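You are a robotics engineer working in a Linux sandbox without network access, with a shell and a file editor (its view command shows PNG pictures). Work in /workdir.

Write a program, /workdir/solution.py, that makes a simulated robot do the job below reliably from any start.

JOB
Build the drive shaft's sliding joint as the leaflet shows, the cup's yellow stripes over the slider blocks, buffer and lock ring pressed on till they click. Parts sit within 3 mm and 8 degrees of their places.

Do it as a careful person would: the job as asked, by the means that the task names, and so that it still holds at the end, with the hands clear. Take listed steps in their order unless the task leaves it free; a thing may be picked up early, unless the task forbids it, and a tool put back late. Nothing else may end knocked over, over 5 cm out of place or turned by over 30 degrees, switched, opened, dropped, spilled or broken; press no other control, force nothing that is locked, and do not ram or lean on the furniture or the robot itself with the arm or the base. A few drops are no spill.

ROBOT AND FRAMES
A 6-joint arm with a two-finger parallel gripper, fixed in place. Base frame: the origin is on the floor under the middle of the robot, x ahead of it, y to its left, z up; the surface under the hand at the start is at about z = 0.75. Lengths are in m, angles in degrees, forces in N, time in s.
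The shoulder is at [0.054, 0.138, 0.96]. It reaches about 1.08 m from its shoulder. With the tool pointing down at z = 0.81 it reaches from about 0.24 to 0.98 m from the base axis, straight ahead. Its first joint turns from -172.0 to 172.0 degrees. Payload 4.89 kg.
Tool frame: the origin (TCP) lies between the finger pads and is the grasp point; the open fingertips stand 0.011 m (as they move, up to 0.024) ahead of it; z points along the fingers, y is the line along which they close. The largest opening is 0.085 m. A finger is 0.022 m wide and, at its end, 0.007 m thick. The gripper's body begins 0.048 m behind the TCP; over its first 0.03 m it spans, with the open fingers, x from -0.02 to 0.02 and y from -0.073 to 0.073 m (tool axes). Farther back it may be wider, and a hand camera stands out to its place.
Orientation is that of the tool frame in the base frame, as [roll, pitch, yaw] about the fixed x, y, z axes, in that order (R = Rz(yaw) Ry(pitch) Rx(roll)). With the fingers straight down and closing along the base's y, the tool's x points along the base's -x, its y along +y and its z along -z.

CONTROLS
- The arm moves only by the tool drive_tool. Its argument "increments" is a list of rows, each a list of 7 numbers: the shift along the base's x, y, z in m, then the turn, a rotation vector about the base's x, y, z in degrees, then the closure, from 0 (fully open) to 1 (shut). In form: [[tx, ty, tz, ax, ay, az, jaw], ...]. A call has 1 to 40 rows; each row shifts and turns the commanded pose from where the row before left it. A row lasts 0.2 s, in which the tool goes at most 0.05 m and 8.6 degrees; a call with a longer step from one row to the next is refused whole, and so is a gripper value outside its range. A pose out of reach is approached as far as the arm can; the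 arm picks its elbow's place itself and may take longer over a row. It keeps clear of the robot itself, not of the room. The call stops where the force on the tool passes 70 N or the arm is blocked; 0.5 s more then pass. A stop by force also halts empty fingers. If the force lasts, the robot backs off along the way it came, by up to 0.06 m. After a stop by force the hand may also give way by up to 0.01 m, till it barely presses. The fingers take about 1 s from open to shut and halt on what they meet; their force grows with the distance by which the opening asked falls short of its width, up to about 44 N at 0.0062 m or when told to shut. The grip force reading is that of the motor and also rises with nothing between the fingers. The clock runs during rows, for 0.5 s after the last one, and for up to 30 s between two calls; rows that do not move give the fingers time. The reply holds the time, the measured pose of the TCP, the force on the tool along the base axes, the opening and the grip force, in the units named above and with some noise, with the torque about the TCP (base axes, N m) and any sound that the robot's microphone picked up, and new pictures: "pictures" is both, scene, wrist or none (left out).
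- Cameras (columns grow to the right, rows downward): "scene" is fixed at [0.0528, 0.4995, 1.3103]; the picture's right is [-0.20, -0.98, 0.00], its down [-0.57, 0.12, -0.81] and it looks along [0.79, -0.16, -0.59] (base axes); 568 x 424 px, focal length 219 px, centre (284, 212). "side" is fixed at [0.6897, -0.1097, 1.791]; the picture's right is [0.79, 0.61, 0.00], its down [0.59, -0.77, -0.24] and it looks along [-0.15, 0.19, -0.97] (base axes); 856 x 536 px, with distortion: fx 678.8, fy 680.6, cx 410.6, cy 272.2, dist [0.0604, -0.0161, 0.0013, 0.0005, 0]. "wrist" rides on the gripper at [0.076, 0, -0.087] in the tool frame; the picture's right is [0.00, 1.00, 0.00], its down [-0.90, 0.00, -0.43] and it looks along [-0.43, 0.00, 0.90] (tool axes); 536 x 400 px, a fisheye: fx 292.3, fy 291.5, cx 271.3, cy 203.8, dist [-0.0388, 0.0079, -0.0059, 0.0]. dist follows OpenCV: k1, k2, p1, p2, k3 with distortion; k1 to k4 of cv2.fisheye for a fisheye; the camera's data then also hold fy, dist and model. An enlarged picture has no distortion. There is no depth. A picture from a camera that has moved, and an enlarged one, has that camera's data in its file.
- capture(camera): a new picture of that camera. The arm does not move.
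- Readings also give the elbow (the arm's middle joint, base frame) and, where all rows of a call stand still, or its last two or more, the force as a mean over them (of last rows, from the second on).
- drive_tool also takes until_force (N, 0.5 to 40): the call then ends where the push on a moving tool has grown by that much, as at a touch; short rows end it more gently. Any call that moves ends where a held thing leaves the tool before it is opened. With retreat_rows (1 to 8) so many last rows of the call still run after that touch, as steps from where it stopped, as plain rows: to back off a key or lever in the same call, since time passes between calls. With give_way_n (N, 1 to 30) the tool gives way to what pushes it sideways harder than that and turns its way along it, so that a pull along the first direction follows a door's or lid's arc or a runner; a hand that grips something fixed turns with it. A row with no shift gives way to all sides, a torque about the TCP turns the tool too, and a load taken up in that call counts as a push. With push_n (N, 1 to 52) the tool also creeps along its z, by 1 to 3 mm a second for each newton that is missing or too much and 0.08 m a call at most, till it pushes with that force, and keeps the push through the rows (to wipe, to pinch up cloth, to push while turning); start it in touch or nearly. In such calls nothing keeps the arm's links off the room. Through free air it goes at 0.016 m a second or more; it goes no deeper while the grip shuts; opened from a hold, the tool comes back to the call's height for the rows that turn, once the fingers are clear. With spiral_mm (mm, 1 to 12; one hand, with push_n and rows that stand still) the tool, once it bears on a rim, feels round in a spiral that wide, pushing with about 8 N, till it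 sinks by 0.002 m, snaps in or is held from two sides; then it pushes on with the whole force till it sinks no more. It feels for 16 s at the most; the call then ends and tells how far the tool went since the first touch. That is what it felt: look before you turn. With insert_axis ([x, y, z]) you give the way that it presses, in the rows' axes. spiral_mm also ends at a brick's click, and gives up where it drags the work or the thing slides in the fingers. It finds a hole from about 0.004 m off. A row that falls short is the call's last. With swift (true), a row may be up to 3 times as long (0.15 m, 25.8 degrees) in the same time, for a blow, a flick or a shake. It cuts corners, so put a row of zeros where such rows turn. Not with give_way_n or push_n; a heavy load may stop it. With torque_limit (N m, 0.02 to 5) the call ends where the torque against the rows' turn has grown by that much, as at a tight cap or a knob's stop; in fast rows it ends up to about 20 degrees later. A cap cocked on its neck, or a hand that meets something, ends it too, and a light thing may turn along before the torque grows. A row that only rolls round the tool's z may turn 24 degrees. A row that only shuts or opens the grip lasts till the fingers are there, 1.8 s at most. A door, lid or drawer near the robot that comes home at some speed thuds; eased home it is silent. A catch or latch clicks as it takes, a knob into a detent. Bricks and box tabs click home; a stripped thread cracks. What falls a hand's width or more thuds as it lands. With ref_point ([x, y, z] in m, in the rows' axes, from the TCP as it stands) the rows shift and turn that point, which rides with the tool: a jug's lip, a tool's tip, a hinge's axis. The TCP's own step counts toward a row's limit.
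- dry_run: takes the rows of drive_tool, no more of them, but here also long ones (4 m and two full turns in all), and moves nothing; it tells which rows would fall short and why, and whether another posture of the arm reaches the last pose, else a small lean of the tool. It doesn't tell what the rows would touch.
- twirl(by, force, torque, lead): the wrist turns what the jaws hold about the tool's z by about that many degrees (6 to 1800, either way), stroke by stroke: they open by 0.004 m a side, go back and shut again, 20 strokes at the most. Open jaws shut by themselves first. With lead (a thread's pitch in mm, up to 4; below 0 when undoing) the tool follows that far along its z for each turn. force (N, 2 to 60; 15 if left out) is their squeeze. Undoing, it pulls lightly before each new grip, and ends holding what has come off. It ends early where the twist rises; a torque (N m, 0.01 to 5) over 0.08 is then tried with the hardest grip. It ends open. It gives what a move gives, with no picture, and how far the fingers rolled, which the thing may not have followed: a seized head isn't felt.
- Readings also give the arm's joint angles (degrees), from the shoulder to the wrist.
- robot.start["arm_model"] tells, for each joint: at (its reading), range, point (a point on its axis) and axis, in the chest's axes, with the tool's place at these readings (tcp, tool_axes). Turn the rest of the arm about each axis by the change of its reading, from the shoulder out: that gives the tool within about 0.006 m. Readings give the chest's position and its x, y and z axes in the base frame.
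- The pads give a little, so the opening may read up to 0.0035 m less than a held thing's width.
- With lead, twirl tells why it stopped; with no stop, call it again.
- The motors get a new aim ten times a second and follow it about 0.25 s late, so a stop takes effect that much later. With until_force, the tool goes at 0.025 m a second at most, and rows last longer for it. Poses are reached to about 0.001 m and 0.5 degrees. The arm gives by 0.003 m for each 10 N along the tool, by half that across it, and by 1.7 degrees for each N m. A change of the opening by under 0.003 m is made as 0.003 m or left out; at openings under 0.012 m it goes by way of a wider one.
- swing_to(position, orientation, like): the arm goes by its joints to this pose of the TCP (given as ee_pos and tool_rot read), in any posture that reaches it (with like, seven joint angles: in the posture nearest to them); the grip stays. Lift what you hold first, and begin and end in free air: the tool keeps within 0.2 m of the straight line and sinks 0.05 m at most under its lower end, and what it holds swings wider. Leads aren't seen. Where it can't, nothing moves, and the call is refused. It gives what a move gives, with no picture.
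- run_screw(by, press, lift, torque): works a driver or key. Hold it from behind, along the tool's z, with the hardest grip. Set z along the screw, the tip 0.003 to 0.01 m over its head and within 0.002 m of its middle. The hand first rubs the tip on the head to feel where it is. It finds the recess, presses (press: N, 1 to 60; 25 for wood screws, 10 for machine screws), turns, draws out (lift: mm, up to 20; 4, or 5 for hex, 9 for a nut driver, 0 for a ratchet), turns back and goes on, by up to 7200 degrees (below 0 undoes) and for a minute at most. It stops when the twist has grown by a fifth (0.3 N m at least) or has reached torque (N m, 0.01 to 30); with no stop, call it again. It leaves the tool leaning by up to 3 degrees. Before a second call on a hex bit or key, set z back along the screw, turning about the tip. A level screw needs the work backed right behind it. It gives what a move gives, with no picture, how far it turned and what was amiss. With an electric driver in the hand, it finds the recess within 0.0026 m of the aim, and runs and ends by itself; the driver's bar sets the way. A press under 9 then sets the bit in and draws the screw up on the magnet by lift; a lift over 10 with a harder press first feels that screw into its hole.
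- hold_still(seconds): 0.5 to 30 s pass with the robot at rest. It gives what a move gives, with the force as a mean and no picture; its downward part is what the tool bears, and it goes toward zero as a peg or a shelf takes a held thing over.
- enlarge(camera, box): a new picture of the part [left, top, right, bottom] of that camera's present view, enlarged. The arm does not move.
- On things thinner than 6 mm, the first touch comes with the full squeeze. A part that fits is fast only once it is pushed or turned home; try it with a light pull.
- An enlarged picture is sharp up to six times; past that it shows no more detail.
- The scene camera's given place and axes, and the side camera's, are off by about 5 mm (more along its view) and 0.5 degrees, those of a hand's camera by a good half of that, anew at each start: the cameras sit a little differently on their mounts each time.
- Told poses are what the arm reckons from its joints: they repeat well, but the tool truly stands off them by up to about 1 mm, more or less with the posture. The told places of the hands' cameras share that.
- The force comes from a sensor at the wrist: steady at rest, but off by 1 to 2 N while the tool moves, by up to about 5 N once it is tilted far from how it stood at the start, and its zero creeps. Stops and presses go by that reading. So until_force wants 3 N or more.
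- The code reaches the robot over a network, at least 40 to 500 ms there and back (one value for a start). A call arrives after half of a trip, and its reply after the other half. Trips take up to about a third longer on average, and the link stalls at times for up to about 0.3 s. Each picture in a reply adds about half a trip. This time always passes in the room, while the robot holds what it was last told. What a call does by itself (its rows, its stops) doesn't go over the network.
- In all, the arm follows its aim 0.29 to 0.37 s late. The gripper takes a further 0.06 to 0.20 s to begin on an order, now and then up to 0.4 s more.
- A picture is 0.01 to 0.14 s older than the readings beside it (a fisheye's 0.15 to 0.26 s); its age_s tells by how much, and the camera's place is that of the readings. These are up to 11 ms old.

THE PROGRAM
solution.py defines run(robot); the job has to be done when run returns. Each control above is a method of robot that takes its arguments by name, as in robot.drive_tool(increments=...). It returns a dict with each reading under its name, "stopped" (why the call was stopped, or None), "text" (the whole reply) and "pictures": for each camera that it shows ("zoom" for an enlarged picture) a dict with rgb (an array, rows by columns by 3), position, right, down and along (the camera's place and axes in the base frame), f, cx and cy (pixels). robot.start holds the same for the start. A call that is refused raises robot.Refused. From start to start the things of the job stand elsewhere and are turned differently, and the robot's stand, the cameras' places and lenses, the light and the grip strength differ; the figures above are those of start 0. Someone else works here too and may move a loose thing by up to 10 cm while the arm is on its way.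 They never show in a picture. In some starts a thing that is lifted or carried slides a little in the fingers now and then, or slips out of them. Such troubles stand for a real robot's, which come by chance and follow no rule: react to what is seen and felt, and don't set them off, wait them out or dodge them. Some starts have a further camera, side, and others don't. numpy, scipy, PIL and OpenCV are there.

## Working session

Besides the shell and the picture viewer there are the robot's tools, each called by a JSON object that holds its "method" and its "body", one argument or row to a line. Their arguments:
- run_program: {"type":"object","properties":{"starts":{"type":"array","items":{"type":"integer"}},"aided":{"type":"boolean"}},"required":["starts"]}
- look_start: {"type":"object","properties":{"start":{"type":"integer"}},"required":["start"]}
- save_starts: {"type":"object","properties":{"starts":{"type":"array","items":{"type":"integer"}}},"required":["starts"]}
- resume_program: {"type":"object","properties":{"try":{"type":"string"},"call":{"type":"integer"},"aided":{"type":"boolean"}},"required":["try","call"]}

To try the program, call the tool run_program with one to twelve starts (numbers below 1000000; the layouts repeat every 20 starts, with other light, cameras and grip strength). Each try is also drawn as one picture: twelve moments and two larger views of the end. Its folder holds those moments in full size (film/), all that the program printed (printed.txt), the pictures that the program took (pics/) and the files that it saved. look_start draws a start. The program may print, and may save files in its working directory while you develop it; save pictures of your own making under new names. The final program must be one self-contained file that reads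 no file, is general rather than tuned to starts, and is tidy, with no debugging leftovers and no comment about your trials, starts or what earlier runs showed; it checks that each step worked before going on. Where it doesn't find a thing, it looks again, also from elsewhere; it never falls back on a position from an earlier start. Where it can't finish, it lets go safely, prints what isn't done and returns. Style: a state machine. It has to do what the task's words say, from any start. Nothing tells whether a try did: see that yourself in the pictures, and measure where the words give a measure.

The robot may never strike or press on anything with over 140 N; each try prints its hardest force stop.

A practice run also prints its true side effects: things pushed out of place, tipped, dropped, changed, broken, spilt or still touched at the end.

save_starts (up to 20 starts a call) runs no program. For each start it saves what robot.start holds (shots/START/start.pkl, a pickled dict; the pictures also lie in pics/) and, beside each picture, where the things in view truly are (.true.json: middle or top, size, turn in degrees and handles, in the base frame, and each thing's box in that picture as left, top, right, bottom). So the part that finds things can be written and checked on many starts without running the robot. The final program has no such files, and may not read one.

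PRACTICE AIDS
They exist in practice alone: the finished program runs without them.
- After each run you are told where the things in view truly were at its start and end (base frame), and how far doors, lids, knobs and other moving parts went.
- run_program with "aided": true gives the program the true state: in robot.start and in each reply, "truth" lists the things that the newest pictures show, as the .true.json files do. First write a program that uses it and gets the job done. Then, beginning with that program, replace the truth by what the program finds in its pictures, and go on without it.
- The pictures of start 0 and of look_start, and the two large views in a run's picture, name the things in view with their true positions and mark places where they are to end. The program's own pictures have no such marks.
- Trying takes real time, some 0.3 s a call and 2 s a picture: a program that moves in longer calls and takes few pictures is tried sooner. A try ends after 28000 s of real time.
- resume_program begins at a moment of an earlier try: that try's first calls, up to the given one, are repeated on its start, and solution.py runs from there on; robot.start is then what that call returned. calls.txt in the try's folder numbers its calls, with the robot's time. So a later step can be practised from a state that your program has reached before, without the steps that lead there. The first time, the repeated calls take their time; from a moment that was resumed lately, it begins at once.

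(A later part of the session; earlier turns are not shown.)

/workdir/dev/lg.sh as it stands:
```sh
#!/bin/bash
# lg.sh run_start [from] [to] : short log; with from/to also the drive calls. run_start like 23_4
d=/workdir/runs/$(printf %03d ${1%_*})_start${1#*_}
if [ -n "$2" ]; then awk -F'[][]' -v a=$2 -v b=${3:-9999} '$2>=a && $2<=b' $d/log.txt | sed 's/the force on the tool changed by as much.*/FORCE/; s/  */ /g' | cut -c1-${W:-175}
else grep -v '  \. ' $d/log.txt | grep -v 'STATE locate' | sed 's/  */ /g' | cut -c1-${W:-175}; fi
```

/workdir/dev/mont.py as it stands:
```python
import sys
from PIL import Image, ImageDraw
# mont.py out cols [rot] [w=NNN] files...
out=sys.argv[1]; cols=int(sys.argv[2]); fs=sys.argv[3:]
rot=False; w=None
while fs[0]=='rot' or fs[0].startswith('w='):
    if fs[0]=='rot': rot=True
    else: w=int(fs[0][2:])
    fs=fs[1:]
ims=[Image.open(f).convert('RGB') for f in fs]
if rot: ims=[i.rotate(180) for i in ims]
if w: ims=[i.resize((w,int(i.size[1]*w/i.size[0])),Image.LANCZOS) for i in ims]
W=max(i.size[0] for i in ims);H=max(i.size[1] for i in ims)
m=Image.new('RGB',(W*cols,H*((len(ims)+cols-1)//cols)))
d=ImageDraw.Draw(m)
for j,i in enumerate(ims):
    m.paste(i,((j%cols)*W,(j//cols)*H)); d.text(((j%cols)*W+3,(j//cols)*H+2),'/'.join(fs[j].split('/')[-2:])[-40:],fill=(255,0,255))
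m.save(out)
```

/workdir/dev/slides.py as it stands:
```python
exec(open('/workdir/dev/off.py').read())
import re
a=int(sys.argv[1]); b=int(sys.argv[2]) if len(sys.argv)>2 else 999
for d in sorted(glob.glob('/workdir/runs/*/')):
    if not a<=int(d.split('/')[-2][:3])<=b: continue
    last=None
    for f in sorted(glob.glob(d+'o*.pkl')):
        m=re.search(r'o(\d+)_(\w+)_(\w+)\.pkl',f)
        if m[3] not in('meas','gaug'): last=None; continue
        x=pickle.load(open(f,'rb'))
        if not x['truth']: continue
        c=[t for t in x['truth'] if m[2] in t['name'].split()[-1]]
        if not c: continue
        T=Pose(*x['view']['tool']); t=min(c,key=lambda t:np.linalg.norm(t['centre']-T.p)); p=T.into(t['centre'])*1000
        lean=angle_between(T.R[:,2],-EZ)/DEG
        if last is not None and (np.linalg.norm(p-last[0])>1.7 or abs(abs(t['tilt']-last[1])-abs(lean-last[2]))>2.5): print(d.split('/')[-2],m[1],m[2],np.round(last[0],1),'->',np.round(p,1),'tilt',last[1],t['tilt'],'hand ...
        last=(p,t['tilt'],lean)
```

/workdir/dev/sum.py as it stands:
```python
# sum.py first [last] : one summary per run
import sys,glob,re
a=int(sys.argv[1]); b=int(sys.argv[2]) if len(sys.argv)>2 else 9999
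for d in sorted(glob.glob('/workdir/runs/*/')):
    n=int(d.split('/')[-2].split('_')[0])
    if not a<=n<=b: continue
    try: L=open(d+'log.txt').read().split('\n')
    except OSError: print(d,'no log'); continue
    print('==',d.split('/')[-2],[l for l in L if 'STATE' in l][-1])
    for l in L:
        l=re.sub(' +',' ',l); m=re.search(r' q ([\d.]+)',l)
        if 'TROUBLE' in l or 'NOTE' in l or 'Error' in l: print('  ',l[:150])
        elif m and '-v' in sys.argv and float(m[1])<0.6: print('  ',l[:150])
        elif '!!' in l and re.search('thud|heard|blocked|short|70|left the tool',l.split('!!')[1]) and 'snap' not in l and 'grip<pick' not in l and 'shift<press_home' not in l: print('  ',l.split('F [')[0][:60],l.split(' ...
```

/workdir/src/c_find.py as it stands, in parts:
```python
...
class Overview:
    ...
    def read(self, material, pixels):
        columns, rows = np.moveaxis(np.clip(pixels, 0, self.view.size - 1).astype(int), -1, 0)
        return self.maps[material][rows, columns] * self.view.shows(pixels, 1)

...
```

```bash
cd /workdir; python3 dev/sum.py 25 | cut -c1-150 | awk '!s[substr($0,index($0,"]"))]++ || /==/'; python3 dev/slides.py 25 | head -20;  dev/lg.sh 25_10 1 | grep -B9 -A16 'STATE seat_part cup' | head -27 | cut -c1-140
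```

```text
== 025_start10 [575] STATE give_up cup t1116 cpu26
   [294] TROUBLE Setback the cup would not go on
== 025_start11 [602] STATE give_up cup t1218 cpu30
   [111] . move<pick [-49.7 249.7 77.1] [-180.0, 0.3, -87.9]   stopped in row 5: the held thing left the tool; the commanded pose is now the m
   [111] TROUBLE Setback the arm was stopped: stopped in row 5: the held thing left the tool; the commanded pose is now the measured one
   [209] TROUBLE Setback the right slider block missed the pin
   [312] . shift<unload<press_home [ -0.9 0.3 169.1] [180.0, 0.  stopped in row 5: the held thing left the tool; the commanded pose is now the m
   [402] . move<pick [-133.6 -148.1 90.4] [180.0, 0.1, 142.3]   stopped in row 6: the held thing left the tool; the commanded pose is now the m
   [402] TROUBLE Setback the arm was stopped: stopped in row 6: the held thing left the tool; the commanded pose is now the measured one
== 025_start12 [437] STATE give_up cup t770 cpu25
   [316] . move<travel<seat_part [ 7.4 143. 202.9] [-179.9, 0.0  stopped in row 4: the held thing left the tool; the commanded pose is now the m
   [316] TROUBLE Setback the arm was stopped: stopped in row 4: the held thing left the tool; the commanded pose is now the measured one
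   [334] TROUBLE Setback no stripe shows on the cup
   [437] . move<travel<seat_part [ 21.9 133.9 204. ] [-180.0, -  stopped in row 4: the held thing left the tool; the commanded pose is now the m
== 025_start7 [602] STATE give_up cup t1154 cpu27
== 025_start8 [636] STATE give_up cup t1127 cpu44
== 025_start9 [501] STATE give_up cross pin t1190 cpu119
   [116] . move<travel<insert_pin [-46.4 240.3 200.5] [-179.9,   heard: thud | stopped in row 7: the held thing left the tool; the commanded pos
   [116] TROUBLE Setback the arm was stopped: stopped in row 7: the held thing left the tool; the commanded pose is now the measured one
   [118] . shift<back_off<recover [-46.6 240. 240.7] [-179.9, 0  heard: thud
   [213] . move<travel<search<locate [ -36. -579.3 238.4] [-179  stops so far: 1, the hardest at 70 N | stopped in row 5: the force on the tool 
   [213] TROUBLE Setback the arm was stopped: stopped in row 5: the force on the tool passed its limit at 70 N (the readings are from after the stop);
   [214] . shift<back_off<recover [ -36. -577.8 276.1] [179.6,   stops so far: 1, the hardest at 70 N
   [215] . move<travel<sits<recover [-41.2 0.1 205.3] [-180.0,   stops so far: 1, the hardest at 70 N
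   [217] . move<travel<overlook<look_around [-72.9 275.8 332.5]  stops so far: 1, the hardest at 70 N
   [219] . move<travel<search<look_around [-15.8 427.5 236.9] [  stops so far: 1, the hardest at 70 N
   [221] . move<travel<search<look_around [ 10.6 515.3 236.6] [  stops so far: 1, the hardest at 70 N
   [223] . move<travel<search<look_around [ 0.1 430.3 236.8] [1  stops so far: 1, the hardest at 70 N
   [225] . move<travel<search<look_around [-30.8 428.4 236.8] [  stops so far: 1, the hardest at 70 N
   [227] . move<travel<overlook<survey [-162.7 -319.4 333.3] [1  stops so far: 1, the hardest at 70 N
   [229] . move<travel<overlook<survey [-163. 0.5 332.9] [-180.  stops so far: 1, the hardest at 70 N
   [231] . move<travel<overlook<survey [-163. 321.2 333.3] [179  stops so far: 1, the hardest at 70 N
   [233] . move<travel<overlook<survey [ 17. 320.8 332.9] [179.  stops so far: 1, the hardest at 70 N
   [235] . move<travel<overlook<survey [ 17. 0.7 333.7] [-180.0  stops so far: 1, the hardest at 70 N
   [237] . move<travel<overlook<survey [ 17. -319.6 333.3] [-18  stops so far: 1, the hardest at 70 N
   [239] . move<travel<overlook<survey [ 196.6 -319.2 332.7] [-  stops so far: 1, the hardest at 70 N
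   [241] . move<travel<overlook<survey [197.3 0.8 333.3] [-180.  stops so far: 1, the hardest at 70 N
   [243] . move<travel<overlook<survey [197. 320.9 333.3] [179.  stops so far: 1, the hardest at 70 N
   [245] . move<travel<search<locate [ 91.9 14.9 237.1] [-180.0  stops so far: 1, the hardest at 70 N
   [247] . move<travel<search<locate [-17.3 428.1 236.8] [-179.  stops so far: 1, the hardest at 70 N
   [249] . move<travel<search<locate [104.3 187.9 237.1] [179.8  stops so far: 1, the hardest at 70 N
   [251] . move<travel<search<locate [-127.3 -127.4 237.4] [180  stops so far: 1, the hardest at 70 N
   [253] . move<travel<search<locate [110.9 144.6 237.2] [180.0  stops so far: 1, the hardest at 70 N
   [255] . move<travel<overlook<survey [-223.3 -198.1 332.5] [-  stops so far: 1, the hardest at 70 N
   [257] . move<travel<overlook<survey [-223.4 119.7 333.9] [-1  stops so far: 1, the hardest at 70 N
   [259] . move<travel<overlook<survey [-223.1 439.7 333.5] [-1  stops so far: 1, the hardest at 70 N
   [261] . move<travel<overlook<survey [-43.2 199.1 333.5] [-18  stops so far: 1, the hardest at 70 N
   [263] . move<travel<overlook<survey [ -43.1 -120.2 334.1] [-  stops so far: 1, the hardest at 70 N
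   [265] . move<travel<overlook<survey [ -43.2 -440.5 334. ] [-  stops so far: 1, the hardest at 70 N
   [267] . move<travel<overlook<survey [ 136.4 -200.5 333.9] [-  stops so far: 1, the hardest at 70 N
   [269] . move<travel<overlook<survey [137. 119.8 333.9] [-180  stops so far: 1, the hardest at 70 N
   [271] . move<travel<overlook<survey [137.1 439.3 333.9] [-18  stops so far: 1, the hardest at 70 N
   [273] . move<travel<search<locate [ 15.8 -574.1 238.1] [-178  stops so far: 1, the hardest at 70 N
   [275] TROUBLE Setback the arm was stopped: stopped in row 5: the force on the tool passed its limit at 83 N (the readings are from after the stop);
   [373] TROUBLE Setback the arm was stopped: stopped in row 5: the force on the tool passed its limit at 91 N (the readings are from after the stop);
   [501] TROUBLE Setback the arm was stopped: stopped in row 37: the force on the tool passed its limit at 77 N (the readings are from after the stop)
025_start11 025 pin [-25.3  -0.6  22.2] -> [15.1  4.4 71.9] tilt 10 19 hand lean 0 0
025_start11 074 cup [ 0.1  0.2 10.1] -> [-0.2 -0.2 17.6] tilt 1 3 hand lean 2 2
025_start11 081 cup [-0.8 -0.7 10.6] -> [ 0.  -0.2 50.3] tilt 0 0 hand lean 0 0
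025_start12 016 boot [ 0.8 -0.5 29.2] -> [ 0.6 -0.7 32. ] tilt 0 0 hand lean 0 0
025_start12 064 cup [ 0.3 -0.2 10.7] -> [ -3.3 -14.7 163.2] tilt 0 0 hand lean 0 0
025_start12 080 cup [-1.2 -0.2 10.3] -> [0.2 0.5 9.6] tilt 0 2 hand lean 0 0
025_start12 093 cup [ 0.5 -0.4 10.7] -> [-23.4 -56.6 178.3] tilt 0 90 hand lean 0 0
025_start7 018 boot [-0.1 -0.9 30.4] -> [-1.1 -0.5 28.8] tilt 0 1 hand lean 0 0
025_start8 049 block [-4.4  1.1 16.6] -> [-6.1  0.3 17.6] tilt 0 0 hand lean 0 0
025_start8 063 cup [ 1.5 -0.4  9.6] -> [0.1 1.  9.7] tilt 0 0 hand lean 0 0
025_start8 078 cup [-0.7  0.7 10.6] -> [-0.2  0.7 10.5] tilt 0 4 hand lean 1 1
025_start8 086 cup [ 0.4  0.2 11. ] -> [ 0.3  0.4 11.3] tilt 0 3 hand lean 7 7
025_start8 093 cup [-0.1  0.1  9.8] -> [0.1 0.5 9.6] tilt 0 3 hand lean 1 1
025_start9 027 pin [-25.5   0.6  20.7] -> [ 23.7 189.5 195.4] tilt 31 79 hand lean 0 0
[235] fit o046_cup_exam q 0.88 p [604.7 -63.5 790.2] moved [ 0.3 0.3 -0.1] rot [ 0. -0. -8.5] err [-0.3, -0.5, 0.2] yaw 9 tilt 0
[236] . move<place<pick [ 24.8 -142.7 102.9] [-180.0, 0.3, 169.1] F [-0. -0.3 -0.4] w62.0 g0 
[237] . shift<place<pick [ 24.3 -143.7 102.9] [-180.0, 0.3, 169.1] F [-0.2 -0. -0.4] w62.0 g0 
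[238] fit o047_cup_exam q 0.88 p [604.6 -63.7 790.2] moved [-0.2 -0.1 0. ] rot [ 0. 0. -0.] err [-0.4, -0.7, 0.2] yaw 9 tilt 0
[239] . feel<pick [ 25.1 -144. 51.2] [-180.0, 0.3, 169.1] F [ 0.3 0.2 -0.2] w62.0 g0 
[240] fit o048_cup_exam q 0.91 p [605.1 -63.9 790.2] moved [ 0.3 -0.4 0.1] rot [0. 0. 0.] err [0.1, -0.9, 0.2] yaw 9 tilt 0
[241] . grip<pick [ 25.1 -143.8 51.3] [179.9, 0.3, 169.1] F [0.2 0.8 0.1] w52.0 g36 
[242] fit o049_cup_meas q 0.89 p [605. -64.1 790.2] moved [-0.4 -0.1 0. ] rot [-0. -0. 0.] err [1.0, -1.1, 0.2] yaw 9 tilt 0
[243] . move<pick [ 24.7 -144.2 90.7] [-180.0, 0.3, 169.1] F [-0.5 0.5 -6.7] w52.0 g37 
[243] STATE seat_part cup t484 cpu18
[244] . move<travel<seat_part [ -0.1 -0.1 208.8] [179.9, 0.7, -110.0] F [ 0.2 0.2 -7.2] w52.0 g37 
[245] fit o050_cup_meas q 0.94 p [580. 79.7 947.7] moved [ 0. -0.1 0. ] rot [-0. -0. 0.] err [0.0, -0.3, 0.7] yaw 89 tilt 1
[246] . move<place<seat_part [ 0.3 -0.2 200.7] [179.9, 0.7, -110.0] F [ 0.1 0.2 -6.6] w52.0 g37 
[247] . rest<advance<lower<seat_part [ 0.3 -0.2 200.7] [179.9, 0.7, -110.0] F [ 0. 0.1 -6.6] w52.0 g37 
[248] . feel<advance<lower<seat_part [ 0.1 0.5 174.6] [179.8, 0.8, -109.9] F [-0.1 -0.2 -6. ] w52.0 g37 !! stopped in row 16: FORCE
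[249] . shift<advance<lower<seat_part [ 0.3 0.5 174.6] [179.6, 0.7, -109.9] F [-3. 0.8 -3.9] w52.0 g36 
[250] . shift<advance<lower<seat_part [ -0.4 -0.2 174.2] [179.8, 0.8, -109.9] F [-1.3 -1. 1.4] w52.0 g37 
[251] . shift<advance<lower<seat_part [ -0.6 -0.6 173.9] [179.8, 0.8, -109.8] F [-1.2 -1.9 4.5] w52.0 g36 
[252] . move<seat_part [ 0.3 -0.2 208.6] [179.9, 0.7, -110.0] F [-0.2 0.2 -7.1] w52.0 g37 
[253] fit o051_cup_meas q 0.70 p [579.9 78.5 947.4] moved [1.2 0. 0. ] rot [-0. -0. -0.] err [-0.1, -0.5, 0.4] yaw 89 tilt 3
[253] fit o052_cup_meas q 0.95 p [580.3 79.4 947.3] moved [-1.2 -0. 0.2] rot [ 0.1 -2. 0. ] err [0.3, 0.4, 0.3] yaw 89 tilt 3
[254] . move<place<seat_part [ 0.5 -0.2 201. ] [179.8, -1.4, -109.9] F [ 0.2 0.4 -6.7] w52.0 g37 
[255] . rest<advance<lower<seat_part [ 0.5 -0.2 201. ] [179.8, -1.4, -109.9] F [ 0.2 0.4 -6.7] w52.0 g36 
[256] . feel<advance<lower<seat_part [ -0.1 0.4 174.8] [179.7, -1.4, -109.9] F [-1.7 0.3 -6.1] w52.0 g37 !! stopped in row 16: FORCE
[257] . shift<advance<lower<seat_part [ 0.1 0.2 174.7] [179.5, -1.3, -109.8] F [-2.9 0.9 -4.2] w52.0 g37 
[258] . shift<advance<lower<seat_part [ -0.3 -0.2 173.8] [179.7, -1.3, -109.8] F [-1.8 -0.4 1.1] w52.0 g37 
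--
```

```bash
cd /workdir && cat > /tmp/a.py <<'E'
import glob,re
for d in sorted(glob.glob('/workdir/runs/02[2-5]*/')):
    L=open(d+'log.txt').read().split('\n')
    k=[i for i,l in enumerate(L) if 'STATE seat_part cup' in l]
    if not k: continue
    tr=[l for l in L[:k[0]] if 'TRUTH' in l][-1]; tr=eval(tr.split('TRUTH')[1])
    M=[l for l in L[k[0]:k[0]+30] if 'cup_meas' in l]; A=[l for l in L[k[0]:k[0]+30] if 'advance' in l and 'rest' not in l]
    if not A: continue
    print(d[-13:-1],[(t[1],t[2],t[3]) for t in tr if t[0] in('pin','block')],'cup',M[0].split('err')[1],re.sub(' +',' ',A[1].split('seat_part')[1].split('w5')[0]))
E
python3 /tmp/a.py | sed 's/\.0//g'; python3 dev/mont.py /tmp/m.png 4 w=390 $(for s in 025_start7 025_start8 025_start10 025_start11 024_start4 024_start5 024_start6 023_start3; do ls runs/$s/*buffer_sits.jpg | tail -1; done)
```

```text
s/022_start0 [([0, 0, 121], -88, 11), ([0, 16, 120], -90, 0), ([1, -16, 120], -90, 0)] cup  [0, 0, -0.3] yaw 90 tilt 0  [ -0.5 0.4 146.7] [179.9, 0.1, -100.4] F [-1.1 -0.8 -1.5] 
s/023_start2 [([-1, 0, 121], 47, 11), ([0, -16, 120], 45, 0), ([-1, 16, 120], -135, 0)] cup  [0.3, 0.1, 0.3] yaw -135 tilt 1  [ 1.2 -0.3 146.9] [-179.4, 0.6, 74.9] F [-1. 0.1 -3.9] 
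s/023_start3 [([0, 0, 121], 92, 11), ([1, -16, 120], 90, 0), ([-1, 16, 120], -89, 0)] cup  [-0, 0.3, 0.4] yaw 90 tilt 0  [ -0.6 1.1 148.3] [179.6, 0.8, 120.6] F [ 0. 0.2 -3.2] 
s/023_start4 [([0, 1, 122], 92, 11), ([0, 16, 121], 89, 0), ([1, -16, 121], 90, 0)] cup  [-0.7, 0.1, 0.1] yaw -92 tilt 0  [ 0. 0.7 172.2] [-179.8, 0.5, -111.5] F [ 2.7 0.6 -4.8] 
s/024_start1 [([0, 0, 121], 92, 11), ([-1, 16, 120], 90, 0), ([1, -16, 120], 90, 0)] cup  [0.4, -0.1, -0.1] yaw -90 tilt 0  [ -0.4 -0.3 173. ] [179.4, 0.1, 90.2] F [ 1.4 2.9 -5.1] 
s/024_start4 [([0, 0, 122], 92, 11), ([0, 16, 121], 90, 0), ([1, -16, 121], 90, 0)] cup  [-0.4, -0.1, -0.9] yaw -91 tilt 0  [ 0.6 0.3 147.9] [-180, -0.4, -109.7] F [-0.3 0.5 -2.9] 
s/024_start5 [([0, 0, 121], 91, 11), ([0, 16, 120], -90, 0), ([0, -16, 120], 90, 0)] cup  [-0.4, -0.1, 0.5] yaw 90 tilt 0  [ 0. -0.6 147.1] [179.9, 0, -119.4] F [ 0.1 0.7 -5.7] 
s/024_start6 [([0, 0, 121], 92, 11), ([0, 16, 120], 90, 0), ([1, -16, 120], -90, 0)] cup  [0.1, 0.1, -0] yaw -91 tilt 0  [ 0.5 0.2 174. ] [-179.9, 0.6, -119.4] F [ 1.4 -0.5 -4.3] 
/025_start10 [([0, 0, 121], 91, 11), ([0, -16, 120], 90, 0), ([0, 16, 120], -90, 0)] cup  [0, -0.3, 0.7] yaw 89 tilt 1  [ 0.3 0.5 174.6] [179.6, 0.7, -109.9] F [-3. 0.8 -3.9] 
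/025_start11 [([0, 0, 121], 92, 11), ([1, -16, 120], 90, 0), ([0, 16, 120], -88, 57)] cup  [0.8, 0, -0.7] yaw 90 tilt 0  [ 0.9 0. 171.8] [-179.7, 0.3, 120.2] F [ 0.1 1.2 -4.1] 
/025_start12 [([0, 0, 121], 92, 11), ([1, -16, 120], 90, 0), ([-1, 16, 120], 90, 0)] cup  [0.5, 0.4, -0.2] yaw -91 tilt 0  [ -0.5 -0.6 174.4] [-179.3, 0.3, -120] F [ 2.3 -0.3 -3.5] 
s/025_start7 [([0, -1, 120], 91, 11), ([0, 15, 119], -90, 0), ([0, -17, 119], -90, 0)] cup  [-0.4, 0.6, 0.4] yaw 89 tilt 0  [ 1. -0.4 179.3] [179.8, -0.1, -120.7] F [ 0.4 -0.4 -7.1] 
s/025_start8 [([0, 0, 121], 92, 11), ([-1, 16, 120], 90, 0), ([1, -16, 120], -90, 0)] cup  [0.7, -0.3, -0.1] yaw -90 tilt 0  [ 0.3 0.1 172.8] [-179.7, 0.4, -109.6] F [ 2.6 0.1 -4. ] 
```

View /tmp/m.png

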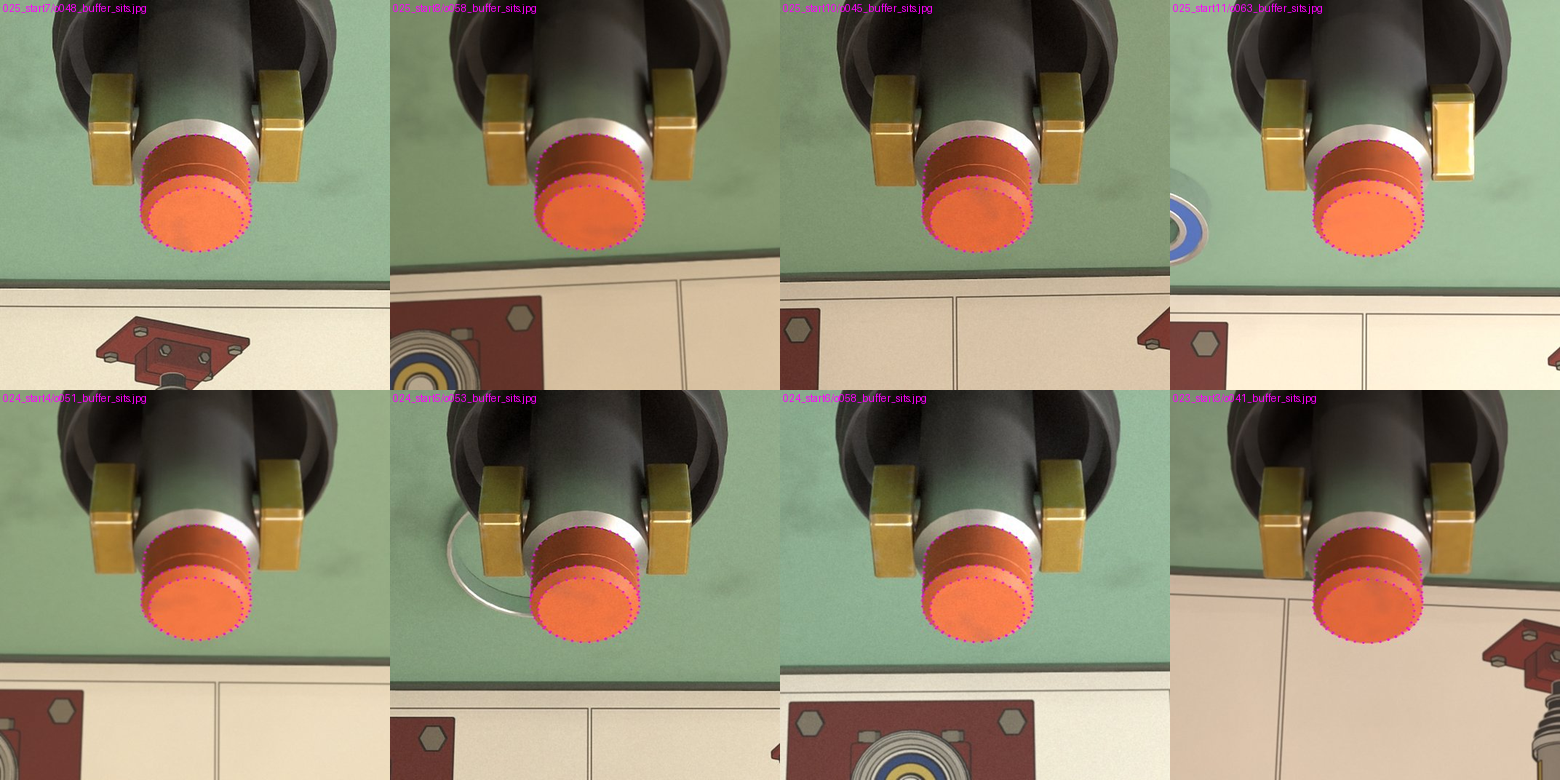

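```bash
cd /workdir && wc -l src/*.py dev/*.py && cat build.sh
```

```text
   240 src/a_core.py
   354 src/b_vision.py
   108 src/c_find.py
   176 src/d_parts.py
   580 src/e_job.py
    69 dev/dbg.py
     9 dev/e1.py
    24 dev/e2.py
    16 dev/e3.py
    22 dev/e4.py
    26 dev/e5.py
    83 dev/fit.py
    18 dev/mont.py
    26 dev/off.py
    17 dev/slides.py
     3 dev/sub.py
    14 dev/sum.py
    86 dev/x1.py
    27 dev/x10.py
    23 dev/x11.py
    17 dev/x12.py
    13 dev/x2.py
    31 dev/x3.py
    33 dev/x4.py
    46 dev/x5.py
    33 dev/x6.py
    32 dev/x7.py
    57 dev/x8.py
    28 dev/x9.py
    42 dev/xc.py
    54 dev/xlib.py
  2307 total
#!/bin/bash
cd /workdir
if [ "$1" = final ]; then cat src/*.py > solution.py; else cat src/*.py dev/dbg.py $1 > solution.py; fi
python3 -m py_compile solution.py && python3 -m pyflakes solution.py 2>/dev/null | grep -v redefin
true
```

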